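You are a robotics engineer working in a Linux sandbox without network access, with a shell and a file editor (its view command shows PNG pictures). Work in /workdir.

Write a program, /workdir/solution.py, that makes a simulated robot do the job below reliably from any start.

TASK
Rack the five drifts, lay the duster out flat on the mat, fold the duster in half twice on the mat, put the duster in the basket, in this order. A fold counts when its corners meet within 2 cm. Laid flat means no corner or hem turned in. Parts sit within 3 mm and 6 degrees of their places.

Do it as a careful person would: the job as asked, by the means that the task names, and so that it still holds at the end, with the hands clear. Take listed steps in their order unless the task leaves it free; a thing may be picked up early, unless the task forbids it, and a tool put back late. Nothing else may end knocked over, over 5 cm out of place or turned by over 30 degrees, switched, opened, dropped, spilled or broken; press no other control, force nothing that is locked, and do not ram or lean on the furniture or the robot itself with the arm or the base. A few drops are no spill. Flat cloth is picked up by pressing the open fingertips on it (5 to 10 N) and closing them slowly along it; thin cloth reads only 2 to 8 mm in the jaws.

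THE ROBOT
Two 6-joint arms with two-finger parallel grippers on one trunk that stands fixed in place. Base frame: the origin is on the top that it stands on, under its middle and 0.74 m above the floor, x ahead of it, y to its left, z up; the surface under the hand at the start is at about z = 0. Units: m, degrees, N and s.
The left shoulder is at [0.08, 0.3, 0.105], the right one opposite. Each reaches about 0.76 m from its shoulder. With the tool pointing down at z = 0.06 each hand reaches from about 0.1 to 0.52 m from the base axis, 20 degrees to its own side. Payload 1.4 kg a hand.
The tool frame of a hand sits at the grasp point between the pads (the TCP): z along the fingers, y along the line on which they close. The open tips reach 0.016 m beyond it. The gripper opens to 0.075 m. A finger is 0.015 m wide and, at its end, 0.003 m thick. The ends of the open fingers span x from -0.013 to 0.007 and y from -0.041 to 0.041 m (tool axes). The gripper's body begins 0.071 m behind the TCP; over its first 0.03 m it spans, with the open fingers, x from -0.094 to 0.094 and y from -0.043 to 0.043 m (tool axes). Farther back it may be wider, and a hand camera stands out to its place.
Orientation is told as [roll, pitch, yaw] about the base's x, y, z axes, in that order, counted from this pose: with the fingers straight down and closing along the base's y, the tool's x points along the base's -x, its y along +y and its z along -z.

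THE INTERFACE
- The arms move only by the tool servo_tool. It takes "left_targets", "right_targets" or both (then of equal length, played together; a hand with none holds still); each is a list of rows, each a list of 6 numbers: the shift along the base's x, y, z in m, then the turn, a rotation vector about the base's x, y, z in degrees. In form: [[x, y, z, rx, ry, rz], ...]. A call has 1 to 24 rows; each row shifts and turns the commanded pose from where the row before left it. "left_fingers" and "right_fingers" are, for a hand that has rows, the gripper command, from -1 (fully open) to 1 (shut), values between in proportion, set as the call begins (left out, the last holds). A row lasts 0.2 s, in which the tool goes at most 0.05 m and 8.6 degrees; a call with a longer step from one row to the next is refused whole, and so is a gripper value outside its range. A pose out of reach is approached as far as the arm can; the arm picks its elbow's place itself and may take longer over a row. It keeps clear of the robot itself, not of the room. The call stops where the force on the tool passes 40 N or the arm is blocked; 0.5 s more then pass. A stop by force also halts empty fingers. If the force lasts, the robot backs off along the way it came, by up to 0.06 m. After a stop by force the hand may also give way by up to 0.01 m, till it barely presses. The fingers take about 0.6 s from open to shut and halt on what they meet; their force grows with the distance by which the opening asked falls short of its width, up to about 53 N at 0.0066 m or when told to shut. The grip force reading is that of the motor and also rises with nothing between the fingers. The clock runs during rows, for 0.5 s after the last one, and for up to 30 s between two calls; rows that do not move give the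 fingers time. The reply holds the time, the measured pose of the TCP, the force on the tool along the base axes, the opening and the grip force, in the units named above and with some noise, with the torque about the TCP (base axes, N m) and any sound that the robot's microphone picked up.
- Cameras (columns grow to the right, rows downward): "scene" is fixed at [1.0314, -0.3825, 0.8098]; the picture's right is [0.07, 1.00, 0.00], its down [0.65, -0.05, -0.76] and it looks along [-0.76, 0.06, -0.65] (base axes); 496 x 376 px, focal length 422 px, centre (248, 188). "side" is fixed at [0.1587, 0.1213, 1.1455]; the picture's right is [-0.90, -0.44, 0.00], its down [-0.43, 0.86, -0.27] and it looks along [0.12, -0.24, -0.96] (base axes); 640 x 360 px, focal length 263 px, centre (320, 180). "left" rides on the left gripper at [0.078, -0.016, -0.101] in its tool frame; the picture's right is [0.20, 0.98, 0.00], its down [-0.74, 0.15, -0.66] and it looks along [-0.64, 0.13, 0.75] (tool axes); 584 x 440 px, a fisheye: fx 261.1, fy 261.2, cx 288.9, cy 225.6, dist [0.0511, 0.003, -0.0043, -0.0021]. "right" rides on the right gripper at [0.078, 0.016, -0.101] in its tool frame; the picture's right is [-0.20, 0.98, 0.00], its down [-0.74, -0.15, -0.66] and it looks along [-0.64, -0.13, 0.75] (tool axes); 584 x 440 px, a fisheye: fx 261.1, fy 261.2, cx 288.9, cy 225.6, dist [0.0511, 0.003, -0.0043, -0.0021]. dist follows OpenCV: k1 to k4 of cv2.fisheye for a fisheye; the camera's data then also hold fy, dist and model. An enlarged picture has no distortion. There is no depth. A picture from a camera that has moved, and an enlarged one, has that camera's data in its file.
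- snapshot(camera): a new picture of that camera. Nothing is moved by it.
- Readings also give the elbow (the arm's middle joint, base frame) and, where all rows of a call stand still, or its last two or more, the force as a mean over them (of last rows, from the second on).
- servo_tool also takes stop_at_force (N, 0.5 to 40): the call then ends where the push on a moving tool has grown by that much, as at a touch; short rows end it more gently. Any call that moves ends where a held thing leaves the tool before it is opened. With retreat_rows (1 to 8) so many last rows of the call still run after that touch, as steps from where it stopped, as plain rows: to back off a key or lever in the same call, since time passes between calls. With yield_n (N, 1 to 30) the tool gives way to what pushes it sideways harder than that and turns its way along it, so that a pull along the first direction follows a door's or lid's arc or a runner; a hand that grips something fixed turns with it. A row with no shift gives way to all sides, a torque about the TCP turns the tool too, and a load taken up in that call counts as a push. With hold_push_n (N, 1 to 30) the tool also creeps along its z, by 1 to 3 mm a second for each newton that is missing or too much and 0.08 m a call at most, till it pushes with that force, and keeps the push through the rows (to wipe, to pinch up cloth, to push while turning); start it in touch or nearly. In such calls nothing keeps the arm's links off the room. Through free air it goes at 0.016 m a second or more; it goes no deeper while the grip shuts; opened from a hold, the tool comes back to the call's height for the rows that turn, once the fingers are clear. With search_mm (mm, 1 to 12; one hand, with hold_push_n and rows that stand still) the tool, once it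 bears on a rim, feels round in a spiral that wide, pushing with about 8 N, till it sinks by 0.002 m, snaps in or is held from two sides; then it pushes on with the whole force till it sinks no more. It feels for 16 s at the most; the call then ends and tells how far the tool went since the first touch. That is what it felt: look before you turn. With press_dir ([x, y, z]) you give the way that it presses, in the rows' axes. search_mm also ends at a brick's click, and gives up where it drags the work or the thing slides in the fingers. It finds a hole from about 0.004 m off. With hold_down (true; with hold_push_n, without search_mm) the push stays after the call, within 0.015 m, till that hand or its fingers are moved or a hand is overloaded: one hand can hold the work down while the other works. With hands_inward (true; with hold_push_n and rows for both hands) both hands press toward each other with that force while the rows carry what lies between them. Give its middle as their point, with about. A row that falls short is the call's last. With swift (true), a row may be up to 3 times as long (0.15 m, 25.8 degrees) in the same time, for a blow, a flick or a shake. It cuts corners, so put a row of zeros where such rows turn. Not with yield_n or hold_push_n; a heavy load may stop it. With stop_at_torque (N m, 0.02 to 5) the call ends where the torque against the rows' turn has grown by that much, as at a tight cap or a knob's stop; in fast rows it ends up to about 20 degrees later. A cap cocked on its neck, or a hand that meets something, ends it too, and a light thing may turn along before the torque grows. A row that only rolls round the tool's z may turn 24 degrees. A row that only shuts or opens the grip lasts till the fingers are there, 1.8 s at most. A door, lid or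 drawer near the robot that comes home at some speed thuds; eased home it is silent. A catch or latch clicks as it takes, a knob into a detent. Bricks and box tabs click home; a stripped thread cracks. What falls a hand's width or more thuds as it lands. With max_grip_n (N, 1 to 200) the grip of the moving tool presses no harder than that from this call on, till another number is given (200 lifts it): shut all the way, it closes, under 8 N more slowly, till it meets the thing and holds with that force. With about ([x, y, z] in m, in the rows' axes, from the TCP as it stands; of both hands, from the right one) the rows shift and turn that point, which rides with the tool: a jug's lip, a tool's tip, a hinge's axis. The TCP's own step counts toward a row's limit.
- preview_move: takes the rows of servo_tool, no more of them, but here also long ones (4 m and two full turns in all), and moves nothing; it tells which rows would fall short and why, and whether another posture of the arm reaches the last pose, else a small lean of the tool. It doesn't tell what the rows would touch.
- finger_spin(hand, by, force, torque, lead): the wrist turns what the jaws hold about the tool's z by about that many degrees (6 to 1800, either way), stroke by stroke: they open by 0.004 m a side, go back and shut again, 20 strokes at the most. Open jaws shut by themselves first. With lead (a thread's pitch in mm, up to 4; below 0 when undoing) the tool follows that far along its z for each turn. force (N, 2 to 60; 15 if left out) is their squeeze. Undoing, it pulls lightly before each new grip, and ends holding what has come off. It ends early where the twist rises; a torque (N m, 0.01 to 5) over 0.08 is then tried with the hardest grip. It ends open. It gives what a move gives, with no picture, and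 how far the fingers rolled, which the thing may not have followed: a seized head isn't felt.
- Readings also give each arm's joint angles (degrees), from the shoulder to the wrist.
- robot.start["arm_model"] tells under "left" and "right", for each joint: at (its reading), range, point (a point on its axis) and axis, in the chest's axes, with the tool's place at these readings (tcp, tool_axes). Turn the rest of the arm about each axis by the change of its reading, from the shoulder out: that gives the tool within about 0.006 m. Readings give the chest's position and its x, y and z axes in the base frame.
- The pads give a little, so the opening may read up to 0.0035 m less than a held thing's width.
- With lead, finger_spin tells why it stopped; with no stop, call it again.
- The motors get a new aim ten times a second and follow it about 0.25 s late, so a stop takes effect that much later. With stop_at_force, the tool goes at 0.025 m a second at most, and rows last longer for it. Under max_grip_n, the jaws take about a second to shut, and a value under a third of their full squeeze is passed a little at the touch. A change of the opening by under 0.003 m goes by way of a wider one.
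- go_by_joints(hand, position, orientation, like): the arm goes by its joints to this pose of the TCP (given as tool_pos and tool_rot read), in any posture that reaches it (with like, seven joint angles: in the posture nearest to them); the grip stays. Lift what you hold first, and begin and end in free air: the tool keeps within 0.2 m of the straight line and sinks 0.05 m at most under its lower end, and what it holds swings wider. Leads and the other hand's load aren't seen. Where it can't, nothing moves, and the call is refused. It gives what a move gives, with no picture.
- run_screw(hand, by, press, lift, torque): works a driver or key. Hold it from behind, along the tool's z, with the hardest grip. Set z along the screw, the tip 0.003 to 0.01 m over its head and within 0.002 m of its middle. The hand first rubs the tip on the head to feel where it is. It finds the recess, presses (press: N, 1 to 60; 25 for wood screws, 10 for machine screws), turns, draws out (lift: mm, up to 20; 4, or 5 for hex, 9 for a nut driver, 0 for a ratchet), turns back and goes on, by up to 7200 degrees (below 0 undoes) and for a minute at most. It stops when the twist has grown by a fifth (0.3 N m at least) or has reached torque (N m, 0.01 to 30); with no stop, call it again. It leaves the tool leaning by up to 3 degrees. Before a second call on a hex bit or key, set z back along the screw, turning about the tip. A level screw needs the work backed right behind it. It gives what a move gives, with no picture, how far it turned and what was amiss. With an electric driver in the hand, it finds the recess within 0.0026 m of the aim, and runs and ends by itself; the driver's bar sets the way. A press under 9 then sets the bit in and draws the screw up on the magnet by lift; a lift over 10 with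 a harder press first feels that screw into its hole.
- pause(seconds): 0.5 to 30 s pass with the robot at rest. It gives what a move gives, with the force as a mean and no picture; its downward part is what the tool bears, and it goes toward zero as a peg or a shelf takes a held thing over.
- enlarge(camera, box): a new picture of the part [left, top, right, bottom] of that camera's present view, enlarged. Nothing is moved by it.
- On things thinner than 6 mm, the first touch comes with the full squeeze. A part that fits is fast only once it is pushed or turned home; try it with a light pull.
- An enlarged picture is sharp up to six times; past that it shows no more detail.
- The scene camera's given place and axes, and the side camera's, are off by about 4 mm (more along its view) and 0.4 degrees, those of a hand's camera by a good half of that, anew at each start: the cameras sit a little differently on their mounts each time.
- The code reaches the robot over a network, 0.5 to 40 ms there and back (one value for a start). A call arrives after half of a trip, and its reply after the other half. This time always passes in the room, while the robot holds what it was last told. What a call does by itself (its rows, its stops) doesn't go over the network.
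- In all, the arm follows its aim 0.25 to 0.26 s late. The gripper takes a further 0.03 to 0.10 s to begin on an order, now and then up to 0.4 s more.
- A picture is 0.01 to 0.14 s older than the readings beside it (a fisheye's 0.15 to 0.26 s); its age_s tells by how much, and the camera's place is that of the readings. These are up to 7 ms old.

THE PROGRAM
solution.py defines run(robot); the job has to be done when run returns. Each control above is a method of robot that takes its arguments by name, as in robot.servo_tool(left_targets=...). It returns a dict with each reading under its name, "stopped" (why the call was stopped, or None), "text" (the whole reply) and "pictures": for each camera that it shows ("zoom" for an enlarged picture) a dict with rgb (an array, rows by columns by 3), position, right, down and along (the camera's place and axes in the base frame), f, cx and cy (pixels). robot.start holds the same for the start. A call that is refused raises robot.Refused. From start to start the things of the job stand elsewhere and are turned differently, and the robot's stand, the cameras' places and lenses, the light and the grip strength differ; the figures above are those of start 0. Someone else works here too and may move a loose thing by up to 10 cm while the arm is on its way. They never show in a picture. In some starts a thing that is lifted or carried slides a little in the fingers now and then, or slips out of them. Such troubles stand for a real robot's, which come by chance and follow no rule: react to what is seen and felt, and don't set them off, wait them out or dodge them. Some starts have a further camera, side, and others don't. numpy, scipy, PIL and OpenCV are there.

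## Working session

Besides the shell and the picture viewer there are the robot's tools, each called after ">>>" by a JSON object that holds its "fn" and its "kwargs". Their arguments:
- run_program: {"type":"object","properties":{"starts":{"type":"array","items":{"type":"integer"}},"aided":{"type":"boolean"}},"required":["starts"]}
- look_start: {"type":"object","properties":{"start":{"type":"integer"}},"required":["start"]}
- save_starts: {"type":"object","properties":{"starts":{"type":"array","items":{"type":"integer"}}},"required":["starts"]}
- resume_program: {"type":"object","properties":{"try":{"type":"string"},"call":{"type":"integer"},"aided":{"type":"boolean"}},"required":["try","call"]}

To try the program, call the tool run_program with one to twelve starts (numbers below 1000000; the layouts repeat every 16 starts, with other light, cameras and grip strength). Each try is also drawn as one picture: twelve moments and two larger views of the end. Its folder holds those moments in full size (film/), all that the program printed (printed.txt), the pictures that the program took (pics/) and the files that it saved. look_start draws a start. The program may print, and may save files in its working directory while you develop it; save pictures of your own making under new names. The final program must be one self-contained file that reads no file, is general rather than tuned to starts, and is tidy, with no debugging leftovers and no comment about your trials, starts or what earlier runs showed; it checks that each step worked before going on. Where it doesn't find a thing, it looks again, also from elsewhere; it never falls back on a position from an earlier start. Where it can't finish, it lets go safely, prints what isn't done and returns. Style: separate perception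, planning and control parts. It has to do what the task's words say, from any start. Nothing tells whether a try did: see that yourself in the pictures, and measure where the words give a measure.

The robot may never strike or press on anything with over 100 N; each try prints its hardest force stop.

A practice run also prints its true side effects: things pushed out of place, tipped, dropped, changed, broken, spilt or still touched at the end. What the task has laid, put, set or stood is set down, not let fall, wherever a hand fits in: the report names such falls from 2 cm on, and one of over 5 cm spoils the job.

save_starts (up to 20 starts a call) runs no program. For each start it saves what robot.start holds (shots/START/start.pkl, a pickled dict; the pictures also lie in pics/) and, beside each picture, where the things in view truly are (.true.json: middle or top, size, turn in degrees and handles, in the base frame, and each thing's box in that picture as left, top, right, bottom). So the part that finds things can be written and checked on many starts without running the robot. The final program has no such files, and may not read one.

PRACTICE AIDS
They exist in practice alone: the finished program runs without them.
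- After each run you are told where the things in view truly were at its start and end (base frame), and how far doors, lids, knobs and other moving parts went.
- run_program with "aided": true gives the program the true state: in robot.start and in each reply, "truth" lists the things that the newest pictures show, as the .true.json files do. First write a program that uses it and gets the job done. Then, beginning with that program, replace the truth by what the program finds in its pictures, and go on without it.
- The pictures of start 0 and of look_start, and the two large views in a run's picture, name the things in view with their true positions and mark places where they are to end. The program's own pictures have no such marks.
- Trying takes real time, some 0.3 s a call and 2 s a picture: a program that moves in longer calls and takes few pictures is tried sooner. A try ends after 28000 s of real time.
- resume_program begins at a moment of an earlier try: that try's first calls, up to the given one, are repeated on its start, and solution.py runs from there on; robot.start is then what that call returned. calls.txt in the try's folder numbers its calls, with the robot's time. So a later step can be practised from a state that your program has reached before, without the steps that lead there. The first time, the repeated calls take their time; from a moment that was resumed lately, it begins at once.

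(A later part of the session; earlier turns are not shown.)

```bash
cd /workdir && cat src/64_cloth_plans.py
```

```text
# ======================================================================================
# Planning: how to hold and lay the duster
# ======================================================================================

LOOKOUT = {RIGHT: [-47, -40, 112, 79, 74, 105], LEFT: [43, 0, 70, 65, 57, 58]}
STROKE_YAW = {RIGHT: 30.0, LEFT: -10.0}
RELEASE_HEIGHT = 0.012
FOOT_SPARE = 0.145
# For the point midway between the hands: x and y from the flat duster's place, z, and the fingers' forward lean.
COURSES = {
    "diagonal": [(0.176, 0.0, 0.245, 0), (0.146, 0.0, 0.2, 0), (0.066, 0.0, 0.15, 0), (-0.054, 0.0, 0.05, 0), (-0.104, 0.0, RELEASE_HEIGHT, 0)],
    "edge": [(-0.07, -0.005, 0.31, 0), (-0.05, -0.005, 0.28, 0), (0.055, 0.0, 0.21, 0), (0.185, 0.015, 0.07, 0), (0.226, 0.02, 0.03, 0)],
    "hem": [(-0.045, -0.005, 0.28, 0), (-0.025, -0.005, 0.255, 0), (0.07, 0.0, 0.19, 0), (0.185, 0.015, 0.07, 0), (0.218, 0.02, 0.03, 0)],
    "fold": [(0.18, 0.0, 0.15, 0), (0.165, 0.0, 0.125, 10), (0.1, 0.0, 0.09, 20), (0.005, 0.0, 0.04, 30), (-0.022, 0.0, RELEASE_HEIGHT, 30)],
}
TRAIL_START, TRAIL_BEARING = np.array([0.21, 0.05]), -155.0


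def lookout(hand, mat):
    """A pose from which the hand's camera overlooks the mat."""
    aside = mat.frame.centre[1] - FOOT[RIGHT][1] + 0.02 if hand == LEFT else 0.0
    return tool_pose(hand, LOOKOUT[hand]).moved(np.array([0.0, aside, 0.0]))


def flat_place(mat):
    """Where the duster is to lie flat: at the mat's far edge, ahead of the right arm's foot."""
    play = (mat.size - DUSTER_SIDE) / 2 - [0.0, 0.002]
    return np.clip(FOOT[RIGHT] + [1.0, 0.02], mat.frame.centre - play, mat.frame.centre + play)


class Grip(NamedTuple):
    """How a hand pinches the cloth at a tip of its outline."""
    tip: Tip
    pose: Pose
    opening: float
    cost: float

    @property
    def yaw(self):
        return bearing(self.pose.axes[:, 1]) - 90

    @property
    def spot(self):
        return self.pose.at(TIP)[:2]


def grip_at(hand, tip, other, aim):
    """The best pinch at a tip: where the arm can, and always at a straight side, the jaws close along the rim.

    `other` is the other hand's pose; `aim` is the yaw that suits the move to come.
    """
    off, lean, _ = box_points(range(0, 360, 10 if tip.cover < 0.5 else 180), range(-20, 41, 5), (0,)).T
    yaw, askew = bearing(tip.inward) + off, np.abs(wrap(off, 180)) / 90
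    spots = tip.point + column(0.022 + 0.009 * askew) * tip.inward
    options = Pose.placing(TIP, at_height(spots, CLOTH_LEVEL + 0.0001 * np.abs(lean)), attitude(yaw, lean))
    cost = (30 * (hardship(hand, options) + hardship(hand, options.moved(0.03 * UP)) + crowding({hand: options, OTHER[hand]: other}))
            + 70 * askew + 0.7 * np.abs(lean) + 0.1 * sideways(hand, options) + 0.3 * np.abs(wrap(yaw - aim)))
    best = cost.argmin()
    return Grip(tip, options.item(best), 0.055 + 0.017 * askew[best], cost[best])


def grips_at(tips, mat, aims):
    """The best pinches of both hands at once, each at its tip."""
    pairs = []
    for first, second in (HANDS, HANDS[::-1]):
        grip = grip_at(first, tips[first], lookout(second, mat).moved(UP), aims[first])
        pairs.append({first: grip, second: grip_at(second, tips[second], grip.pose, aims[second])})
    return min(pairs, key=cost_of)


def cost_of(grips):
    return sum(grip.cost for grip in grips.values())


def holding_at(hand, xy, z, yaw, lean=0.0, towards=0.0):
    return holding_pose(hand, at_height(xy, z), leaning(lean, towards) @ attitude(yaw))


def set_lower(hand, pose, z):
    """The pose that has the fingertips no higher than z, and the hand upright enough to keep off the table."""
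    lean = np.degrees(np.arccos(np.clip(-pose.axes[2, 2], -1, 1)))
    return holding_pose(hand, np.minimum(pose.at(TIP), [np.inf, np.inf, z]), leaning(min(30 - lean, 0), bearing(pose.axes[:, 2])) @ pose.axes)


class Move(NamedTuple):
    """A way to move the duster: pinches, then stretches of stations, each a pose for every hand that holds."""
    kind: str
    grips: dict
    stretches: list


def tip_to_draw(outline, passed_over, mat, basket, random):
    """The tip that is most likely a corner and can be pinched, unless it is near the point to be passed over."""
    def doubt(tip):
        hindered = (max(0.16 - length(tip.point - FOOT[RIGHT]), 0.0) + max(tip.point[0] - mat.table_rim + 0.03, 0.0)
                    + max(0.045 - abs(basket.beyond(tip.point + 0.022 * tip.inward)), 0.0))
        return (tip.cover - 0.5 * length(tip.point - outline.middle) + 0.02 * random.normal()
                + 0.3 * (length(tip.point - passed_over) < 0.08) + 10 * hindered)

    return min([*outline.tips, Tip(outline.middle, unit(FOOT[RIGHT] - outline.middle))], key=doubt)


def drawing_out(tip, mat):
    """The move that hangs the duster from one tip and trails it across the mat, which draws out the opposite corner."""
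    start, end = mat.frame.centre + [0.15, -0.33], mat.frame.centre + [0.01, 0.17]
    yaw = max(bearing(start - end), arm_bearing(RIGHT, end) - 100)
    grip = grip_at(RIGHT, tip, lookout(LEFT, mat), bearing(tip.inward))
    above = (grip.spot + mat.frame.centre + [0.15, -0.1]) / 2
    up = [(above, 0.25, (wrap(grip.yaw) + yaw) / 2), (start + [0.0, 0.1], 0.42, yaw), (start, 0.45, yaw)]
    down = [(start + share * (end - start), z, yaw) for share, z in ((0.08, 0.37), (0.45, 0.16), (0.85, 0.04), (1.0, RELEASE_HEIGHT))]
    return Move("tip", {RIGHT: grip}, [[{RIGHT: holding_at(RIGHT, *station)} for station in way] for way in (up, down)])


def swivel_for(left, right):
    """The turn that brings two points side by side before the robot."""
    return wrap(90 - bearing(left - right))


def laying(kind, grips, span, place):
    """The move that hangs the duster between both hands and trails it onto the mat along the course of its kind."""
    left, right = grips[LEFT].spot, grips[RIGHT].spot
    swivel, middle, apart = swivel_for(left, right), (left + right) / 2, length(left - right)

    def station(centre, z, lean=0.0, share=1.0):
        half = heading(90 - (1 - share) * swivel) * min(span, apart + share * (span - apart)) / 2
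        return {hand: holding_at(hand, centre - MIRROR[hand] * half, z, grip.yaw + share * swivel, lean) for hand, grip in grips.items()}

    top, *rest = np.array(COURSES[kind]) + np.append(place, [0, 0])
    up = [station(middle + share * (top[:2] - middle), rise * top[2], 0.0, share) for share, rise in ((0.2, 0.45), (0.6, 0.85), (1.0, 1.0))]
    return Move(kind, grips, [up, [station(point[:2], *point[2:]) for point in rest]])


def best_grips(pairs, mat):
    """The best pinches at one of these pairs of tips, each given as left, right and an extra cost; or None."""
    options = []
    for left, right, extra in pairs:
        swivel = swivel_for(left.point, right.point)
        if abs(swivel) < 70 and max(left.point[0], right.point[0]) < mat.table_rim - 0.01:
            grips = grips_at({LEFT: left, RIGHT: right}, mat, {LEFT: -60 - swivel, RIGHT: -30 - swivel})
            if cost_of(grips) < 250:
                options.append((cost_of(grips) + extra, grips))
    return min(options, key=lambda option: option[0], default=(0, None))[1]


def span_of(grips):
    return length(grips[LEFT].spot - grips[RIGHT].spot)


def laying_by_diagonal(outline, mat):
    """The move that lays the duster as a triangle, held by two opposite corners, or None."""
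    grips = best_grips([(left, right, 0) for left, right in itertools.permutations(outline.tips, 2)
                        if length(left.point - right.point) > 0.365 and max(left.cover, right.cover) < 0.36], mat)
    return grips and laying("diagonal", grips, min(span_of(grips) + 0.015, 0.385), mat.frame.centre + [0.053, 0.012])


def laying_by_edge(outline, mat):
    """The move that opens a triangle, held by one of its ends and by the upper layer at its apex, or None."""
    apex, pairs = outline.tip_towards(0), []
    crossing = outline.corner_crossing(apex.point, bearing(-apex.inward))
    for end in outline.tips if crossing else []:
        bend, misfit = outline.bend_between(apex, end), length(apex.point - end.point) - DUSTER_SIDE
        if -0.07 < misfit < 0.025 and end.cover < 0.36 and bend < 0.03:
            pair = crossing.corner.deeper(0.032), end
            pairs.append((*sorted(pair, key=lambda tip: -tip.point[1]), 4000 * bend + 2000 * abs(misfit)))
    grips = best_grips(pairs, mat)
    return grips and laying("edge", grips, min(span_of(grips) + 0.003, 0.265), flat_place(mat))


def laying_by_hem(outline, mat):
    """The move that lays an open duster anew, held at both sides just behind its far hem, or None."""
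    left, right = outline.tip_towards(45).point, outline.tip_towards(-45).point
    along = unit(left - right)

    def side_tip(corner, inward):
        behind = corner + (0.04 + max(corner[0] - mat.table_rim + 0.04, 0.0)) * across(along)
        return Tip(outline.nearest_inside(behind, 0.02) - 0.02 * inward, inward)

    grips = best_grips([(side_tip(left, -along), side_tip(right, along), 0)], mat) if 0.22 < length(left - right) < 0.34 else None
    return grips and laying("hem", grips, min(span_of(grips) + 0.003, 0.27), flat_place(mat))


def since(history, *kinds):
    """The moves that came after the last one of these kinds."""
    return list(itertools.takewhile(lambda kind: kind not in kinds, reversed(history)))


def next_laying(outline, history, mat):
    """The move with both hands that opens the duster further after moves of these kinds, or None."""
    if outline.area > 0.6 and since(history, "tip", "diagonal").count("hem") < 3:
        return laying_by_hem(outline, mat)
    if history[-1] == "diagonal":
        return laying_by_edge(outline, mat)
    return laying_by_diagonal(outline, mat)


def is_to_be_drawn_back(outline, history, mat):
    """Whether the duster hangs over the table's rim, or lies open but not yet on the mat."""
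    strokes = len(since(history, "edge", "hem"))
    if outline.area < 0.45 or strokes > 2 or mat.beyond(outline.rim).max() < 0.016:
        return False
    return strokes == 0 or outline.area > 0.95 or outline.rim[:, 0].min() > mat.table_rim - DUSTER_SIDE + 0.015


def pressing(spots):
    """The poses in which these hands press their shut fingertips on the cloth, each at its spot."""
    return {hand: holding_pose(hand, spot, attitude(STROKE_YAW[hand])) for hand, spot in spots.items()}


def drawing_back(outline, mat):
    """Where the hands press on a duster that lies too far out, and where they draw it, which it follows with some lag.

    They keep away from a corner that is turned in and from the right arm's foot, and draw the hem taut between them.
    """
    frame = Frame(outline.middle, outline.yaw())
    low, high = np.percentile(frame.to_local(outline.rim), [5, 95], axis=0)
    frame.centre = frame.to_base([low[0] + DUSTER_SIDE / 2, (low[1] + high[1]) / 2])
    starts, ends = {}, {}
    for hand in HANDS:
        side = np.array([0.0, -MIRROR[hand]])
        missing = length(outline.rim - frame.to_base(DUSTER_SIDE / 2 * (side - [1.0, 0.0]))).min()
        starts[hand] = outline.nearest_inside(frame.to_base([-0.112, 0.0] + np.clip(0.145 - 1.5 * missing, 0.07, 0.125) * side), 0.028)
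        ends[hand] = flat_place(mat) + frame.to_local(starts[hand]) + 0.008 * side
    ahead, aside = ends[RIGHT] - FOOT[RIGHT]
    short = max(np.sqrt(max(FOOT_SPARE ** 2 - aside ** 2, 0.0)) - ahead, -0.012)
    return starts, {hand: end + [short, 0.0] for hand, end in ends.items()}


def first_fold(outline, mat):
    """The move that lifts a flat duster by the middles of two sides and lays the hanging halves on each other, or None.

    The upper half comes out a little short, so that it can be drawn out to the lower one's corners.
    """
    frame, tips = Frame(outline.middle, outline.yaw()), {}
    for hand in HANDS:
        crossing = outline.crossing_near(frame.to_base([0.0, -MIRROR[hand] * CHECK]), frame.yaw)
        if crossing is None:
            return None
        start, outward = crossing.point + 0.005 * crossing.ways[0], -MIRROR[hand] * crossing.ways[1]
        tips[hand] = Tip(start + outline.extent(start, outward) * outward, -outward).deeper(0.003)
    grips = grips_at(tips, mat, {LEFT: -90, RIGHT: -90})
    return laying("fold", grips, span_of(grips) + 0.003, flat_place(mat))


def rim_balls(basket):
    return np.insert(at_height(rectangle_rim(basket.frame, basket.size, 12)[0], basket.top - 0.01), 3, 0.015, axis=1)


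def at_neck(neck):
    """The pose in which the right hand's fingertips stand on the mat at both sides of a neck."""
    return within_reach(RIGHT, Pose.placing(TIP, at_height(neck.centre, CLOTH_LEVEL), attitude(neck.yaw)))


def making_way(xy, right, basket):
    """The pose in which the left hand goes on holding the crease at xy and leaves most room for the right hand."""
    lean, towards, yaw = box_points(range(35, 61, 5), range(-70, 1, 10), range(-120, -89, 10)).T
    options = Pose.placing(TIP, at_height(xy, 0.022), leaning(lean, towards) @ attitude(yaw, 0 * yaw))
    cost = (awkwardness(LEFT, options, 0.0, rim_balls(basket)) + 0.5 * (lean - yaw)
            - 5000 * np.minimum(gap_between_arms({LEFT: options, RIGHT: right}), ARM_SPARE + 0.006))
    return options.item(cost.argmin())


def holding_end(right, apart, z):
    """The station in which the hands hold the end of the halved duster, with the left one at `apart` from the right one."""
    towards = bearing(-apart)
    return {LEFT: holding_at(LEFT, right + apart, max(z, 0.032), towards - 90, 35, towards),
            RIGHT: holding_at(RIGHT, right, z, towards + 50, 15, towards + 180)}


def trailing_end(left, right, span, mat):
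    """Stretches that hang the halved duster by the end held at these points, and trail its other end over the mat."""
    start, swivel = flat_place(mat) + TRAIL_START, wrap(TRAIL_BEARING - 90 - bearing(left - right))

    def station(xy, z, share=1.0):
        return holding_end(xy, span * heading(TRAIL_BEARING - 90 - (1 - share) * swivel), z)

    return [[station(right + way * (start - right), z, share) for way, z, share in ((0.2, 0.14, 0.4), (0.6, 0.27, 0.8), (1, 0.305, 1))],
            [station(start + way * heading(TRAIL_BEARING), z) for way, z in ((0.015, 0.27), (0.135, 0.2), (0.275, 0.14))]]


def doubling_back(neck, span):
    """Stations that bring the held end back over the trailed end, whose open corner has this neck.

    They go a little too far and come back, so that the held tips trail as they touch down.
    """
    over = [(neck.centre + way * heading(TRAIL_BEARING), z) for way, z in ((0.125, 0.125), (0.05, 0.09))]
    down = [(neck.to_base([way, 0.0]), z) for way, z in ((0.008, 0.05), (0.01, 0.026), (-0.004, 0.018))]
    return [holding_end(xy, span * heading(TRAIL_BEARING - 88), z) for xy, z in over + down]


def stowing(neck, basket):
    """Stations that draw the folded duster, held at this neck, over the basket's rim and along a diagonal of it."""
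    diagonal = Frame(basket.frame.centre, 45 + wrap(basket.frame.yaw, 90))
    way = [(neck.centre + [-0.02, 0.04], 0.05, neck.yaw - 25)]
    way += [(np.maximum(diagonal.to_base(place), [0.15, -np.inf]), z, diagonal.yaw + turned) for place, z, turned in (
        ([-0.18, -0.04], 0.085, 40), ([-0.1, 0.01], 0.085, 15), ([0.0, 0.008], 0.075, 0), ([0.07, 0.0], 0.05, 0), ([0.09, 0.0], 0.02, 0))]
    return [{RIGHT: holding_at(RIGHT, *station)} for station in way]
```

```bash
cd /workdir && cat src/45_duster.py src/70_control.py
```

```text
# ======================================================================================
# Perception: the duster
# ======================================================================================

DUSTER_SIDE = 0.31
CHECK = DUSTER_SIDE / 4
CLOTH_LEVEL = MAT_TOP + 0.002
OUTLINE_EXCESS = 0.002
TIP_RADIUS = 0.035
NECK_WIDTH = 0.05


def is_duster(rgb):
    return (yellowness(rgb) > 0.27) & (greenness(rgb) < 0.02)


def duster_mask(views, places, z, witnesses=1):
    """Where at level z enough views show the duster, and none shows the mat or the table."""
    seen = bare = 0
    for view in views:
        rgb, shown = view.look_up(at_height(places, z))
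        seen, bare = seen + (shown & is_duster(rgb)), bare + (shown & ~is_duster(rgb) & (rgb[..., 0] < 150))
    return (seen >= witnesses) & (bare == 0)


def red_lines(views, chart):
    """How strongly each cell of the chart shows a line of the duster's check; the sharper a view, the more it counts."""
    points, total, weights = at_height(chart.places(), CLOTH_LEVEL + 0.002), 0.0, 1e-6
    for view in views:
        rgb, shown = view.look_up(points)
        cloth = 1.0 * ndimage.binary_erosion(shown & is_duster(rgb), iterations=2)
        fine, broad = (ndimage.gaussian_filter(cloth * greenness(rgb), blur) / (ndimage.gaussian_filter(cloth, blur) + 1e-6)
                       for blur in np.array([0.001, 0.005]) / chart.cell)
        weight = cloth * np.abs(np.linalg.det(np.stack(np.gradient(view.project(points), axis=(0, 1)), axis=-1)))
        total, weights = total + weight * (broad - fine), weights + weight
    return total / weights


class Tip(NamedTuple):
    """A point where the outline sticks out. Cloth covers a quarter of a disc round a right-angled one."""
    point: np.ndarray
    inward: np.ndarray
    cover: float = 0.5
    rim_index: int = 0

    def deeper(self, depth):
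        return self._replace(point=self.point + depth * self.inward)


class Crossing(NamedTuple):
    """Where two lines of the check cross, and the ways in which they run."""
    point: np.ndarray
    ways: np.ndarray

    @property
    def corner(self):
        """The corner that lies one square of the check farther on."""
        return Tip(self.point + CHECK * self.ways.sum(axis=0), -unit(self.ways.sum(axis=0)), 0.25)


class Outline:
    """The duster as seen from above."""

    def __init__(self, chart, mask, views):
        self.chart, self.mask, self.views = chart, mask, views
        self.cells = chart.places()[mask]
        self.middle = self.cells.mean(axis=0)
        self.area = len(self.cells) * (chart.cell / DUSTER_SIDE) ** 2
        pixels = max(cv2.findContours(mask.astype(np.uint8), cv2.RETR_EXTERNAL, cv2.CHAIN_APPROX_NONE)[0], key=len)[:, 0]
        self.rim = chart.place(pixels)
        disc = length(Chart.around(np.zeros(2), TIP_RADIUS, chart.cell).places()) < TIP_RADIUS
        cover = read_at(mean_over(mask, disc), pixels) + np.linspace(0, 1e-5, len(pixels))
        sharpest = (cover == ndimage.minimum_filter1d(cover, int(0.07 / chart.cell), mode="wrap")) & (cover < 0.46)
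        self.tips = [Tip(self.rim[i], self.inward_at(self.rim[i]), cover[i], i) for i in np.flatnonzero(sharpest)]

    def inward_at(self, point):
        return unit(self.cells[length(self.cells - point) < 1.3 * TIP_RADIUS].mean(axis=0) - point)

    def rim_between(self, first, second):
        """The shorter stretch of the rim from one tip to another."""
        steps = int(wrap(second.rim_index - first.rim_index, len(self.rim)))
        return self.rim.take(first.rim_index + np.sign(steps) * np.arange(abs(steps) + 1), axis=0, mode="wrap")

    def bend_between(self, first, second):
        """How far the rim strays from the straight line between two tips."""
        return np.abs((self.rim_between(first, second) - first.point) @ across(unit(second.point - first.point))).max()

    def corners(self):
        """Where lines fitted to four sides of the rim meet: near right, far right, far left, near left."""
        centre, size, yaw = cv2.minAreaRect((1000 * self.rim).astype(np.float32))
        normals = heading(wrap(yaw, 90) + np.array([180, 270, 0, 90]))
        reach = self.rim @ normals.T
        side = (reach - np.percentile(reach, 90, axis=0)).argmax(axis=1)
        lines = []
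        for index, normal in enumerate(normals):
            along, out = self.rim[side == index] @ across(normal), reach[side == index, index]
            slope, level = least_squares(lambda x: x[0] * along + x[1] - out, [0.0, np.median(out)], loss="soft_l1", f_scale=0.001).x
            lines.append([*(normal - slope * across(normal)), -level])
        crossings = np.cross(lines, np.roll(lines, -1, axis=0))
        return crossings[:, :2] / crossings[:, 2:]

    def sides(self):
        """The width and the length of the smallest rectangle round the outline."""
        return np.sort(cv2.minAreaRect((1000 * self.rim).astype(np.float32))[1]) / 1000

    def tip_towards(self, outward):
        index = np.argmax(self.rim @ heading(outward))
        return min(self.tips, key=lambda tip: abs(wrap(tip.rim_index - index, len(self.rim))))

    def nearest_inside(self, point, depth):
        """The place nearest to a point among those that lie this deep within the outline."""
        depths = ndimage.distance_transform_edt(self.mask)[self.mask] * self.chart.cell
        return self.cells[np.argmin(length(self.cells - point) + 10 * np.maximum(depth - depths, 0.0))]

    def yaw(self):
        """How far the check is turned."""
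        lines = red_lines(self.views, Chart.around(self.middle, 0.13, 0.001))
        slope = ndimage.gaussian_filter(lines, 1.5, order=(1, 0)) + 1j * ndimage.gaussian_filter(lines, 1.5, order=(0, 1))
        return np.angle(np.sum(slope ** 4 / (np.abs(slope) ** 2 + 1e-12)), deg=True) / 4

    def crossing_near(self, place, yaw):
        """The crossing of the check that lies nearest to a place, with its lines about along and across `yaw`; or None."""
        chart, window = Chart.around(place, 0.09, 0.001), Chart.around(np.zeros(2), 0.04, 0.001).places()
        lines = np.minimum(red_lines(self.views, chart), 0.05)
        ways = heading(yaw + np.array([[0.0], [90.0]]) + np.arange(-24, 25))
        scores = np.array([[mean_over(lines, np.exp(-(window @ across(way) / 0.001) ** 2) * (length(window) < 0.04))
                            for way in fan] for fan in ways])
        near = np.abs(Frame(place, yaw).to_local(chart.places())).max(axis=-1) < CHECK / 2
        strength = near * np.sqrt(scores.max(axis=1).clip(0.0).prod(axis=0))
        row, col = np.unravel_index(strength.argmax(), strength.shape)
        if strength.max() < 0.01:
            return None
        return Crossing(chart.place([col, row]), np.array([fan[score[:, row, col].argmax()] for fan, score in zip(ways, scores)]))

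    def corner_crossing(self, corner, outward):
        """The upper layer's last crossing before a corner of the outline that points to this bearing; or None."""
        return self.crossing_near(corner - 1.9 * CHECK * heading(outward), outward - 45)

    def extent(self, start, way):
        """How far the outline goes on from a place within it."""
        cells = Frame(start, bearing(way)).to_local(self.cells)
        return np.sum((cells[:, 0] > 0) * np.maximum(1 - np.abs(cells[:, 1]) / 0.015, 0.0)) * self.chart.cell ** 2 / 0.015

    def margins(self, crossing):
        """How far lower layers stick out at the two hems that meet in the corner beyond this crossing."""
        return np.array([self.extent(crossing.point + CHECK / 2 * other, way) - CHECK - OUTLINE_EXCESS
                         for way, other in (crossing.ways, crossing.ways[::-1])]).clip(0.0)

    def neck(self, outward):
        """Where the corner that points to this bearing is just narrow enough to lie between the open jaws."""
        corner = Frame(self.rim[np.argmax(self.rim @ heading(outward))], outward)
        cells = corner.to_local(self.cells[length(self.cells - corner.centre) < 0.075])
        for depth in np.arange(0.038, 0.012, -0.002):
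            row = cells[np.abs(cells[:, 0] + depth) < 0.002, 1]
            if len(row) and np.ptp(row) < NECK_WIDTH:
                break
        return Frame(corner.to_base([-depth, (row.min(initial=0) + row.max(initial=0)) / 2]), outward)


def cloth_chart(mat):
    return Chart(mat.frame.centre - [0.27, 0.36], mat.frame.centre + [0.27, 0.62], 0.0015)


def find_duster(views, mat, rack, level=CLOTH_LEVEL):
    """The duster's outline in these views, or None."""
    chart = cloth_chart(mat)
    places = chart.places()
    mask = duster_mask(views, places, level)
    for z in (0.012, 0.02):
        mask |= duster_mask(views, places, z, witnesses=3)
    mask &= (rack.beyond(places) > 0.012) & (places[..., 0] < mat.table_rim)
    mask = ndimage.binary_opening(ndimage.binary_fill_holes(ndimage.binary_closing(mask, iterations=2)))
    labels, count = ndimage.label(mask)
    sizes = np.bincount(labels[mask], minlength=1)
    return Outline(chart, labels == sizes.argmax(), views) if sizes.max() * chart.cell ** 2 > 0.004 else None


def has_moved(before, after, mat):
    """Whether the duster has left one place for another between two views of a fixed camera."""
    places = at_height(cloth_chart(mat).places()[::2, ::2], CLOTH_LEVEL)
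    (then, shown_then), (now, shown_now) = before.look_up(places), after.look_up(places)
    change = (shown_then & shown_now) * (1 * is_duster(now) - is_duster(then))
    return all(ndimage.binary_erosion(change == sign).sum() > 25 for sign in (-1, 1))


def cloth_left_at(neck, views):
    """Whether the views show cloth on the mat where this neck was."""
    places = neck.to_base(Chart(np.array([-0.015, -0.025]), np.array([0.01, 0.025]), 0.0015).places())
    return duster_mask(views, places, CLOTH_LEVEL).mean() > 0.3


def is_spread(outline):
    """Whether the outline is a full square with sharp corners and straight hems."""
    corners = [tip for tip in outline.tips if tip.cover < 0.335]
    if len(corners) != 4 or outline.area < 0.995:
        return False
    points = np.array([tip.point for tip in corners])
    return (length(points - np.roll(points, 1, axis=0)).min() > 0.285 and length(points[:2] - points[2:]).min() > 0.405
            and max(map(outline.bend_between, corners, corners[1:] + corners[:1])) < 0.022)


def open_corners(outline):
    """For both ends of a halved duster: the upper corner, and how far beyond it the lower one is seen to lie; or None."""
    yaw = outline.yaw()
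    right, left = (outline.crossing_near(outline.middle + CHECK * heading(yaw + 2 * side), yaw + side - 45) for side in (-45, 45))
    if not (right and left and 0.42 < outline.area < 0.62):
        return None
    (right_side, right_hem), (left_hem, left_side) = outline.margins(right), outline.margins(left)
    aside = (left_side - right_side) * heading(yaw + 90)
    return [(right.corner, right_hem * heading(yaw) + aside), (left.corner, left_hem * heading(yaw) + aside)]


def is_quartered(outline):
    return outline.sides()[1] < 0.19 and outline.area > 0.19


# ======================================================================================
# Control
# ======================================================================================

FAST, SLOW, CREEP = 0.2, 0.1, 0.03
TRAVEL_HEIGHT = 0.1
MOST_SHORTFALL = 0.02
JOINT_LAG = np.array([0.35, 1.15, 1.15, 1.1, 0.8, 0.8])


class Arm:
    """One arm: what it reads, where it truly is, and how far each joint's command leads its reading."""

    def __init__(self, hand, reply):
        self.hand = hand
        self.error = ArmError(hand)
        self.lag = JOINT_LAG.copy()
        self.lead = np.zeros(6)
        self.free = True
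        self.take_readings(reply)

    def take_readings(self, reply):
        axes = Rotation.from_euler("xyz", reply[f"{self.hand}_tool_rot"], degrees=True).as_matrix() @ FINGERS_DOWN
        self.read = Pose(np.array(reply[f"{self.hand}_tool_pos"]), axes)
        self.angles = joint_angles(self.hand, self.read)
        self.opening = reply[f"{self.hand}_grip_width"]

    @property
    def pose(self):
        return self.read.changed(self.error.of_tool(self.read))

    def angles_for(self, pose):
        """What the joints read when the tool truly is at this pose."""
        read = pose
        for _ in range(3):
            read = pose.changed(-self.error.of_tool(read))
        return np.clip(joint_angles(self.hand, within_reach(self.hand, read, 3.0)), JOINT_LOW + 2, JOINT_HIGH - 3)

    def commands_for(self, course):
        """The joint commands, from the present one on, that lead the joints along a course in spite of friction."""
        lead, commands = np.clip(self.lead, -self.lag, self.lag), [self.angles + self.lead]
        for angles, change in zip(course, np.diff(course, axis=0, prepend=[self.angles])):
            lead = np.clip(lead + 60 * change * np.abs(change), -self.lag, self.lag)
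            commands.append(np.clip(angles + lead, JOINT_LOW, JOINT_HIGH - 1))
        return np.array(commands)

    def note_move(self, reply, command, free):
        """Takes in the reply to a move that ended at this command. Moves through free air show how great the lags are."""
        before, lead_before = self.angles, self.lead
        self.take_readings(reply)
        self.error.forget_play(np.abs(self.angles - before))
        lead = np.zeros(6) if reply["stopped"] else command - self.angles
        if free and self.free:
            turned_back = (lead * lead_before < -0.2 * self.lag ** 2) & ((self.angles - before) * lead > 0.1 * self.lag)
            self.lag = np.clip(self.lag + 0.4 * turned_back * (np.abs(lead) - self.lag), 0.6 * JOINT_LAG, 1.4 * JOINT_LAG)
        self.lead, self.free = np.clip(lead, -self.lag, self.lag) if free else lead, free


class Rig:
    """The robot, moved in true poses and giving pictures that are tied to the table."""

    def __init__(self, robot):
        self.robot = robot
        self.arms = {hand: Arm(hand, robot.start) for hand in HANDS}
        self.fixed = {name: View(picture) for name, picture in robot.start["pictures"].items() if name not in HANDS}
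        self.slab = None

    def pose(self, hand):
        return self.arms[hand].pose

    def poses(self):
        return {hand: self.pose(hand) for hand in HANDS}

    def opening(self, hand):
        return self.arms[hand].opening

    def servo(self, rows, opening, **options):
        """Sends each hand's rows; `opening` is None, one width for all of these hands or a width for each."""
        for hand in rows:
            options[f"{hand}_targets"] = np.asarray(rows[hand], float).tolist()
            if opening is not None:
                width = opening[hand] if isinstance(opening, dict) else opening
                options[f"{hand}_fingers"] = float(np.clip(1 - 2 * width / JAW_SPAN, -1, 1))
        return self.robot.servo_tool(**options)

    def move(self, paths, speed=FAST, opening=None, free=True, onward=False, **options):
        """Takes each hand through its poses, to end in free air or in touch. Returns whether the move ran to its end.

        A move `onward` begins at its first pose, which the hand was told before and may not have reached.
        """
        courses = {hand: np.array([self.arms[hand].angles, *map(self.arms[hand].angles_for, path)][onward:])
                   for hand, path in paths.items()}
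        courses, now = timed(courses, speed), {hand: arm.read for hand, arm in self.arms.items()}
        room = gap_between_arms({**now, **{hand: tool_pose(hand, course) for hand, course in courses.items()}}).min()
        if room < min(ARM_SPARE / 3, gap_between_arms(now) - 0.005):
            return False
        commands = in_short_rows({hand: self.arms[hand].commands_for(course) for hand, course in courses.items()})
        done, rows, shortfall = 0, len(next(iter(commands.values()))) - 1, 0.0
        while done < rows:
            reply = self.servo({hand: rows_along(hand, angles[done:done + 25]) for hand, angles in commands.items()}, opening, **options)
            short = re.search(r"out of reach.*?row (\d+).*?short by ([\d.]+) m", reply["text"])
            done = done + int(short[1]) if short else min(done + 24, rows)
            for hand, angles in commands.items():
                self.arms[hand].note_move(reply, angles[done], free and not short)
            shortfall += max(float(short[2]), 0.003) if short else 0.0
            if reply["stopped"] or shortfall > MOST_SHORTFALL:
                return False
        return True

    def line(self, *stations, speed=SLOW, **options):
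        """Takes the hands straight from station to station, each a pose for every hand that moves."""
        now = self.poses()
        paths = {hand: straight(hand, now[hand], *(station[hand] for station in stations), count=2 + 6 // len(stations))
                 for hand in stations[0]}
        return self.move(steered(paths, now), speed, **options)

    def travel(self, goals, opening=None):
        """Takes the hands to their goals, over all that lies on the table."""
        def raised(poses):
            return {hand: within_reach(hand, pose.moved(max(TRAVEL_HEIGHT - pose.at(TIP)[2], 0.0) * UP))
                    for hand, pose in poses.items()}

        now = self.poses()
        above_now, above_goals = raised({hand: now[hand] for hand in goals}), raised(goals)
        return all(self.move({hand: straight(hand, now[hand], above_now[hand], count=3) + path
                              + straight(hand, above_goals[hand], goals[hand], count=3)
                              for hand, path in paths.items()}, opening=opening)
                   for paths in swings({**now, **above_now}, above_goals))

    def withdraw(self, goals):
        """Takes the open hands to their goals; arms that are hemmed in first make room."""
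        for _ in range(4):
            if self.travel(goals, JAW_SPAN):
                return
            for hand in goals:
                self.move({hand: [roomier(hand, self.poses())]}, SLOW)

    def settle(self, goals, within=0.002, tries=3):
        """Corrects what is left between the hands, in free air, and their goals."""
        for _ in range(tries):
            off = {hand: [goal] for hand, goal in goals.items() if length(goal.at(TIP) - self.pose(hand).at(TIP)) > within}
            if not off:
                break
            self.move(off, CREEP)

    def hold(self, hands, rows=1, opening=None, **options):
        """Keeps the hands' commands as they are for some rows, as for the fingers to move."""
        reply = self.servo({hand: np.zeros((rows, 6)) for hand in hands}, opening, **options)
        for hand in hands:
            self.arms[hand].take_readings(reply)

    def tie_to(self, slab):
        """Has all further pictures tied to this slab, or to none."""
        self.slab = slab
        for arm in self.arms.values():
            arm.error.loosen()

    def view(self, camera, picture):
        view = View(picture)
        view.hide(TRUNK_PARTS)
        for hand, arm in self.arms.items():
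            view.hide(arm_parts(hand, arm.read if hand == camera else arm.pose, arm.opening, hand != camera))
        if camera in HANDS:
            self.arms[camera].error.learn(view, self.arms[camera].read, self.slab)
        elif self.slab:
            tie(view, self.slab, view.position, np.zeros(6), np.diag(np.repeat([0.008, 1.1], 3) ** 2))
        return view

    def look(self, camera):
        return self.view(camera, self.robot.snapshot(camera=camera)["pictures"][camera])

    def look_closer(self, camera, point, radius):
        """An enlarged view of what lies within `radius` of a point."""
        whole = self.look(camera) if camera in HANDS else self.fixed[camera]
        size = np.array(whole.clear.shape[::-1])
        pixels = whole.project(point + at_height(radius * heading(np.arange(0, 360, 30)), 0.0))
        half = min((np.ptp(pixels, axis=0) / size).max(), 1.0) * size / 2
        middle = np.clip((pixels.min(axis=0) + pixels.max(axis=0)) / 2, half, size - half)
        box = np.append(middle - half, middle + half).round().astype(int).tolist()
        return self.view(camera, self.robot.enlarge(camera=camera, box=box)["pictures"]["zoom"])


def rows_along(hand, angles):
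    return tool_pose(hand, angles[:-1]).step_to(tool_pose(hand, angles[1:]))


def in_short_rows(commands):
    """Each hand's joint commands, with more put in wherever a row would be too long for the robot."""
    rows = np.array([rows_along(hand, angles) for hand, angles in commands.items()])
    pieces = 1 + np.maximum(length(rows[..., :3]) / 0.049, length(rows[..., 3:]) / 8.4).max(axis=0).astype(int)
    return {hand: np.vstack([angles[:1], *(np.linspace(a, b, n + 1)[1:] for a, b, n in zip(angles, angles[1:], pieces))])
            for hand, angles in commands.items()}
```

```bash
cd /workdir && cat src/60_paths.py && cat mk && for f in devlib r0 g0 k0 m1 n1; do echo "#### $f"; cat exp/$f.py; done
```

```text
# ======================================================================================
# Planning: paths
# ======================================================================================

JOINT_SPARE = 7.0
BODY_SPARE, ARM_SPARE, AXIS_SPARE = 0.032, 0.038, 0.07
SWING_POSES = 12


def hardship(hand, poses):
    """Zero for poses that the arm takes with room to spare; grows with what is missing."""
    return (np.maximum(JOINT_SPARE - joint_room(hand, poses), 0.0)
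            + 400 * np.maximum(BODY_SPARE - gap_to_body(hand, poses), 0.0)
            + 200 * np.maximum(AXIS_SPARE - length(poses.at(WRIST_IN_TOOL)[..., :2] - FOOT[hand]), 0.0))


def crowding(poses):
    """Zero where the two arms, at these poses, have room between them; grows with what is missing."""
    return 400 * np.maximum(ARM_SPARE - gap_between_arms(poses), 0.0)


def shifted(poses, shift):
    return {hand: pose.moved(shift) for hand, pose in poses.items()}


def holding_pose(hand, tip, axes):
    """The pose that puts the fingertips at `tip`, as near to the given axes as the arm can take it."""
    lean, towards, twist = box_points(range(0, 90, 6), range(0, 360, 30), range(-90, 91, 15)).T
    options = Pose.placing(TIP, tip, leaning(lean, towards + arm_bearing(hand, tip)) @ turn(column(twist) * UP) @ axes)
    return options.item(np.argmin(30 * hardship(hand, options) + lean + 1.2 * np.abs(twist)))


def within_reach(hand, pose, spare=JOINT_SPARE - 1):
    """The pose with the fingers leant away from the shoulder, no more than the arm needs to get there."""
    options = Pose.placing(TIP, pose.at(TIP), leaning(np.arange(100.0), arm_bearing(hand, pose.position)) @ pose.axes)
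    return options.item(np.argmax(np.minimum(joint_room(hand, options), spare) - 0.02 * np.arange(100)))


def roomier(hand, poses):
    """A pose, a short turn of the joints away and no lower, in which the arm has more room."""
    angles = joint_angles(hand, poses[hand]) + np.random.default_rng(0).uniform(-12, 12, (300, 6))
    options = tool_pose(hand, np.clip(angles, JOINT_LOW + JOINT_SPARE, JOINT_HIGH - JOINT_SPARE))
    room = np.minimum(gap_to_body(hand, options), gap_between_arms({**poses, hand: options}))
    return options.item(np.argmax(room + 3 * np.minimum(options.at(TIP)[:, 2] - poses[hand].at(TIP)[2] - 0.01, 0.0)))


def stooping(hand, pose, angle):
    """The pose with the whole arm turned down about its shoulder."""
    return tool_pose(hand, joint_angles(hand, pose) + angle * np.eye(6)[1])


def straight(hand, *poses, count=8):
    """Poses along the straight lines from the first pose through the others."""
    return [within_reach(hand, start.changed(share * start.step_to(end)))
            for start, end in zip(poses, poses[1:]) for share in np.arange(1, count + 1) / count]


def steered(paths, resting):
    """The paths with the tools turned about their fingertips, smoothly and no more than is needed for room.

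    A hand without a path stays at its pose in `resting`.
    """
    stacks = {hand: Pose.stacked(path) for hand, path in paths.items()}
    count = len(next(iter(paths.values())))

    def turned(x):
        return {hand: Pose.placing(TIP, stack.at(TIP), turn(turns) @ stack.axes)
                for (hand, stack), turns in zip(stacks.items(), x.reshape(count, -1, 3).swapaxes(0, 1))}

    def misfit(x):
        poses, turns = {**resting, **turned(x)}, x.reshape(count, -1)
        lacks = np.stack([crowding(poses), *(hardship(hand, poses[hand]) for hand in paths)], axis=1)
        return np.hstack([15 * lacks, 0.5 * turns, 2 * np.diff(turns, axis=0, prepend=0)]).ravel()

    x = np.zeros(3 * count * len(paths))
    if misfit(x).max() > 10:
        links = np.kron(np.eye(count) + np.eye(count, k=-1), np.ones((1 + 7 * len(paths), 3 * len(paths))))
        x = least_squares(misfit, x, jac_sparsity=links, x_scale=20.0, ftol=1e-3, max_nfev=25).x
    return {hand: [stack.item(i) for i in range(count)] for hand, stack in turned(x).items()}


def swing(hand, start, end, other):
    """Poses along a curve of the joints from start to end that keeps clear of the body and the other arm.

    `other` is the pose of the other hand. The fingertips stay as high as at the lower end.
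    """
    first, last = joint_angles(hand, start), joint_angles(hand, end)
    floor = min(start.at(TIP)[2], end.at(TIP)[2]) - 0.005
    share = column(np.linspace(0, 1, SWING_POSES + 1)[1:-1])
    bows = np.random.default_rng(0).normal(size=(200, 1, 6)) * np.linspace(0, 50, 200)[:, None, None]
    for tried in (bows[:1], bows):
        courses = first + share * (last - first) + 4 * share * (1 - share) * tried
        poses = tool_pose(hand, np.clip(courses, JOINT_LOW + JOINT_SPARE, JOINT_HIGH - JOINT_SPARE))
        room = np.min([gap_to_body(hand, poses) - BODY_SPARE, poses.at(TIP)[..., 2] - floor,
                       gap_between_arms({hand: poses, OTHER[hand]: other}) - ARM_SPARE], axis=0)
        missing = np.maximum(-room, 0.0).sum(axis=1)
        if missing[0] < 0.005:
            break
    best = np.argmin(3000 * missing + length(tried[:, 0]))
    return [poses.item((best, i)) for i in range(len(share))] + [end]


def swings(starts, goals):
    """Moves, each a path for one hand or both, that take the hands from `starts` to `goals` without meeting."""
    plans = []
    for order in itertools.permutations(goals):
        poses, paths, room = dict(starts), {}, ARM_SPARE
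        for hand in order:
            paths[hand] = swing(hand, starts[hand], goals[hand], poses[OTHER[hand]])
            room = min(room, gap_between_arms({**poses, hand: Pose.stacked(paths[hand])}).min())
            poses[hand] = goals[hand]
        if len(paths) == 1 or gap_between_arms({hand: Pose.stacked(paths[hand]) for hand in HANDS}).min() > ARM_SPARE:
            return [paths]
        plans.append((room, [{hand: paths[hand]} for hand in order]))
    return max(plans, key=lambda plan: plan[0])[1]


def timed(courses, speed):
    """For each hand's course of joint angles, the angles after each row of a move that starts and ends gently."""
    def resampled(course, shares):
        return np.stack([np.interp(shares, np.linspace(0, 1, len(course)), joint) for joint in course.T], axis=1)

    shares = np.linspace(0, 1, 200)
    times = []
    for hand, course in courses.items():
        angles = resampled(course, shares)
        steps = tool_pose(hand, angles[:-1]).step_to(tool_pose(hand, angles[1:]))
        times += [length(steps[:, :3]) / speed, length(steps[:, 3:]) / 40.0, np.abs(np.diff(angles, axis=0)).max(axis=1) / 60.0]
    clock = np.append(0.0, np.cumsum(np.max(times, axis=0) + 1e-6))
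    for count in itertools.count(2):
        pace = np.minimum(np.minimum(np.arange(1, count + 1) / 2, np.arange(count, 0, -1) ** 1.5 / 8), 1.0)
        if 0.2 * pace.sum() >= clock[-1]:
            moments = np.interp(np.cumsum(pace) / pace.sum() * clock[-1], clock, shares)
            return {hand: resampled(course, moments) for hand, course in courses.items()}
#!/bin/bash
# ./mk eN  -> dev build ; ./mk -> final build
cd /workdir
if [ -z "$1" ]; then cat src/*.py > solution.py; else cat src/*.py exp/devlib.py $(for a in "$@"; do echo exp/$a.py; done) > solution.py; fi
python3 lint.py
#### devlib


# ---------------- development only ----------------
import pickle, time, traceback
real_run=run
np.set_printoptions(suppress=True,linewidth=200,precision=3)
_LOG=open('log.txt','w')
def log(*a): print(f'[{SPY.t:.0f}s #{SPY.n}]',*a,file=_LOG,flush=True)
class Spy:
    def __init__(s,robot):
        global SPY; SPY=s
        s.r=robot; s.Refused=robot.Refused; s.start=dict(robot.start); s.t=0; s.n=0; s.truth={}; s.last={}; s.t0=time.time()
        s.see(s.start)
        if 'left_tool_pos' not in s.start: s.start.update({k:v for k,v in s.pause(seconds=0.5).items() if k!='pictures'})
        s.start['pictures']=dict(s.start.get('pictures') or {}); s.start['pictures'].pop('zoom',None)
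        if 'scene' not in s.start['pictures']:
            for c in ('scene','side'): s.start['pictures'].update(s.snapshot(camera=c)['pictures'])
        s.start['pictures']=dict(sorted(s.start['pictures'].items()))
    def see(s,r):
        s.t=r.get('time_s',s.t); s.last.update({k:v for k,v in r.items() if k!='pictures'})
        for t in r.get('truth') or []: s.truth[t['name']]=t
    def __getattr__(s,name):
        def f(**k):
            r=getattr(s.r,name)(**k); s.n+=1; s.see(r)
            if r.get('stopped'): log('  STOPPED:',r['stopped'])
            for l in r['text'].split('\n'):
                if not l.startswith(('left_','right_','time_s','chest','taken','left joints','right joints','stops so','stopped in')) and 'times;' not in l: log('  txt:',l[:200],*([r.get('left_joint angles'),r.get('right_joint angles')] if 'reach' in l else []))
            return r
        return f
def pack(v):
    d=dict(v.__dict__); d['rgb']=cv2.imencode('.png',v.rgb.astype(np.uint8))[1]; d['clear']=cv2.imencode('.png',v.clear)[1]; return d
def keep(tag,views,**extra):
    with open('views.pkl','ab') as f: pickle.dump((tag,SPY.n,[pack(v) for v in views],dict(SPY.truth),extra),f)
def cloth_truth(tag=''):
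    t=SPY.truth.get('duster')
    if t: log(tag,'TRUE',t['own_corners'],t['lies_open'],t['top_z']); return np.array(t['own_corners'])
def show(rig,h,tag=''):
    log(tag,h,rig.pose(h).at(TIP),'w',rig.opening(h),'F',SPY.last.get(h+'_wrist_force'),'g',SPY.last.get(h+'_grasp_force'))
def run(robot):
    try: main(Spy(robot))
    except Exception as e:
        log(traceback.format_exc()); print('CRASH',repr(e)[:200],[(f.name,f.lineno) for f in traceback.extract_tb(e.__traceback__)][-4:])
    print('real',round(time.time()-SPY.t0),'cpu',round(time.process_time()))
#### r0
def true_drift(i,rack):
    t=SPY.truth.get(DRIFT_NAMES[i]+' bearing drift')
    if t and 'mat' in SPY.truth: return at_height(rack.frame.to_base(np.array(t['centre'][:2])-SPY.truth['mat']['top'][:2]+[0.005,0.335]),t['centre'][2]),t['tilt']
    return np.full(3,np.nan),None
mm=lambda v:(1000*np.asarray(v)).round(1).tolist()
def after(cls,name):
    old=getattr(cls,name)
    def deco(f):
        def g(s,*a,**k):
            r=old(s,*a,**k); f(s,r,*a,**k); return r
        setattr(cls,name,g)
    return deco
_print=print
def print(*a,**k):
    if 'file' in k or str(a[0]).startswith(('real','CRASH','Not','Done')): _print(*a,**k)
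    if 'file' not in k: log('SAY',*a)
@after(Racking,'survey')
def _(s,r): log('SURVEY',s.rack.filled*1,[(i,round(1000*float(np.nan_to_num(length(d.centre-true_drift(i,s.rack)[0])))),round(float(np.degrees(np.arccos(d.axis[2]))))) for i,d in s.drifts.items() if not s.rack.filled[i]])
@after(Racking,'between_fingers')
def _(s,r,d,doubt):
    P=s.rig.pose(RIGHT); t,tl=true_drift(d.index,s.rack); b=(r or d.in_tool(P)).in_base(P)
    log('  FING',d.index,'NONE' if r is None else '','chg',mm(b.foot-d.foot),'err',mm(b.centre-t),'tilt',tl,round(float(np.degrees(np.arccos(min(1,b.axis[2])))),1),'slant',round(slant(b.in_tool(P))),'head',mm(b.in_tool(P).head))
@after(Rig,'line')
def _(s,r,*a,**k):
    R=globals().get('RK')
    if R and R.held and k.get('speed')==CREEP: log('  DOWN',mm(R.held.in_base(s.pose(RIGHT)).foot-at_height(R.rack.socket(R.held.index),0)),SPY.last['right_wrist_force'])
@after(Racking,'__init__')
def _(s,r,*a): globals()['RK']=s
#### g0
def setup(robot):
    rig=Rig(robot)
    mat=find_slab(Mat,rig.look_closer('scene',np.array([0.22,-0.25,0]),0.35),Chart.around(np.array([0.22,-0.25]),0.35,0.005)); rig.tie_to(mat)
    rack=Rack(Frame(mat.frame.centre+[-0.005,-0.335],0.0))
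    return Dusting(rig,mat,rack)
def racked(robot):
    rig=Rig(robot); rack=search_for(rig,Rack,np.array([0.24,-0.6]),0.24,(-88,-40,-65))
    try:
        if not globals().get('SKIP'): Racking(rig,rack).run()
    except GiveUp as e: print('Not racked',e)
    log('RACKED')
    return Dusting(rig,search_for(rig,Mat,np.array([0.22,-0.25]),0.35,(-47,0,30)),rack)
def corner_tips(o):
    """near-right, far-right, far-left, near-left"""
    return [max(o.tips,key=lambda t:t.point@d) for d in ([-1,-1],[1,-1],[1,1],[-1,1])]
def peek(D,tag='peek'): keep(tag,[D.rig.look_closer('scene',at_height(D.mat.frame.centre+[0.08,0],0.05),0.27)],mat=D.mat.frame.__dict__); cloth_truth(tag)
@after(Rig,"hold")
def _(s,r,hands,*a,**k):
    if 'hold_push_n' in k and k.get('opening') is None: log('  press',{h:(mm(s.pose(h).at(TIP)),SPY.last[h+'_wrist_force'][2],tilt(s,h)) for h in hands})
def tilt(rig,h): return round(float(np.degrees(rig.pose(h).axes[2,1])),1)
#### k0
def ex(s): return dict(mat=s.mat.frame.__dict__,rack=s.rack.frame.__dict__)
def spread():
    t=SPY.truth.get('duster')
    if not t: return ''
    c=np.array(t['own_corners']); return ' '.join(f'{i}{j}:{1000*length(c[i]-c[j]):.0f}' for i,j in itertools.combinations(range(4),2) if length(c[i]-c[j])<0.1)+f' open {t["lies_open"]}'
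PHASE=['state']
def before(cls,name):
    old=getattr(cls,name)
    def deco(f):
        def g(s,*a,**k):
            f(s,*a,**k); return old(s,*a,**k)
        setattr(cls,name,g)
    return deco
for _n in ('flatten','fold','fold_again','stow'):
    @before(Dusting,_n)
    def _(s,*a,_n=_n): PHASE[0]='state' if _n=='flatten' else _n; log('PHASE',_n,spread())
@after(Dusting,'stow')
def _(s,r,*a): log('PHASE done',spread())
@after(Dusting,'glance')
def _(s,r,*a):
    cloth_truth('STATE'); keep(PHASE[0],s.views,**ex(s))
    if r: log('  area',round(r.area,2),mm(r.sides()),spread(),*([[(mm(t.point),round(float(t.cover),2)) for t in r.tips]] if PHASE[0]=='state' else []))
KIND=[None]
def noted(f):
    def g(*a):
        move=f(*a)
        if move: KIND[0]=move.kind; log('MOVED',move.kind,True,{h:(mm(g.spot),round(g.yaw),round(float(np.degrees(np.arccos(min(1,-g.pose.axes[2,2]))))),round(float(g.opening),3),round(g.cost)) for h,g in move.grips.items()})
        return move
    return g
laying=noted(laying); drawing_out=noted(drawing_out)
@after(Dusting,'stroke')
def _(s,r,starts,ends,*a): log('STROKED',{h:(mm(starts[h]),mm(ends[h]-starts[h]),mm(s.rig.pose(h).at(TIP)[:2]-ends[h])) for h in ends})
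@after(Dusting,'shut_on_cloth')
def _(s,r,hands): log('  shut',{h:(s.rig.opening(h),SPY.last[h+'_grasp_force']) for h in hands})
@before(Dusting,'shut_on_cloth')
def _(s,hands):
    log('  down',{h:(mm(s.rig.pose(h).at(TIP)),tilt(s.rig,h)) for h in hands})
    if PHASE[0]!='state':
        for h in hands: keep('tip',[s.rig.look_closer(h,s.rig.pose(h).at(TIP),0.06)],**ex(s))
@after(Dusting,'gather')
def _(s,r,neck): log('GATHER',mm(neck.centre),mm(r.centre)); show(s.rig,RIGHT); keep('tip',[s.rig.look_closer('scene',s.rig.pose(RIGHT).at(TIP),0.08)]); cloth_truth()
@after(Rig,'move')
def _(s,r,*a,**k):
    if STROKING[0] and k.get('free') is False: log('  drag',r,{h:(mm(s.pose(h).at(TIP)),SPY.last[h+'_wrist_force'],s.arms[h].angles.round().tolist(),s.arms[h].lead.round().tolist()) for h in a[0]})
STROKING=[0]
before(Dusting,'stroke')(lambda *a:STROKING.insert(0,1)); after(Dusting,'stroke')(lambda *a:STROKING.insert(0,0))
_oc=open_corners
def open_corners(o):
    r=_oc(o); t=SPY.truth.get('duster')
    if r and t:
        c=np.array(t['own_corners'])
        for k,(corner,shift) in enumerate(r):
            p=c[np.argsort(length(c[:,:2]-corner.point))[:2]]; p=p[p[:,2].argsort()]
            log('  OPEN',k,mm(shift),'true',mm(p[0]-p[1]),'upper err',mm(corner.point-p[1,:2]))
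    return r
_st=stowing
@after(Dusting,'release')
def _(s,r,*a):
    if PHASE[0]=='stow':
        s.rig.travel({RIGHT:lookout(RIGHT,s.mat)}); keep('basket',[s.rig.look_closer('scene',at_height(s.basket.frame.centre,0.0),0.17)])
#### m1
MOST_ATTEMPTS, MOST_MOVES = 1, 18
def main(robot): real_run(robot)
@before(Dusting,'release')
def _(s,hands,*a):
    if PHASE[0]=='fold_again' and LEFT in hands: peek(s); show(s.rig,RIGHT); show(s.rig,LEFT)
@after(Dusting,'release')
def _(s,r,*a):
    if PHASE[0]=='stow':
        s.rig.travel({RIGHT:lookout(RIGHT,s.mat)}); keep('basket',[s.rig.look_closer(c,at_height(s.basket.frame.centre,0.0),0.17) for c in ('scene',RIGHT)],**ex(s)); cloth_truth('BASKET'); log(spread())
#### n1
def main(robot):
    D=setup(robot)
    try: D.fold_again(D.fold(D.survey()))
    except Mishap as e: print('Not',e)
@before(Dusting,'release')
def _(s,hands,*a):
    if PHASE[0]=='fold_again': s.glance(); keep('tip',[s.rig.look_closer(RIGHT,s.rig.pose(RIGHT).at(TIP),0.07)],**ex(s)); show(s.rig,RIGHT); show(s.rig,LEFT)
```

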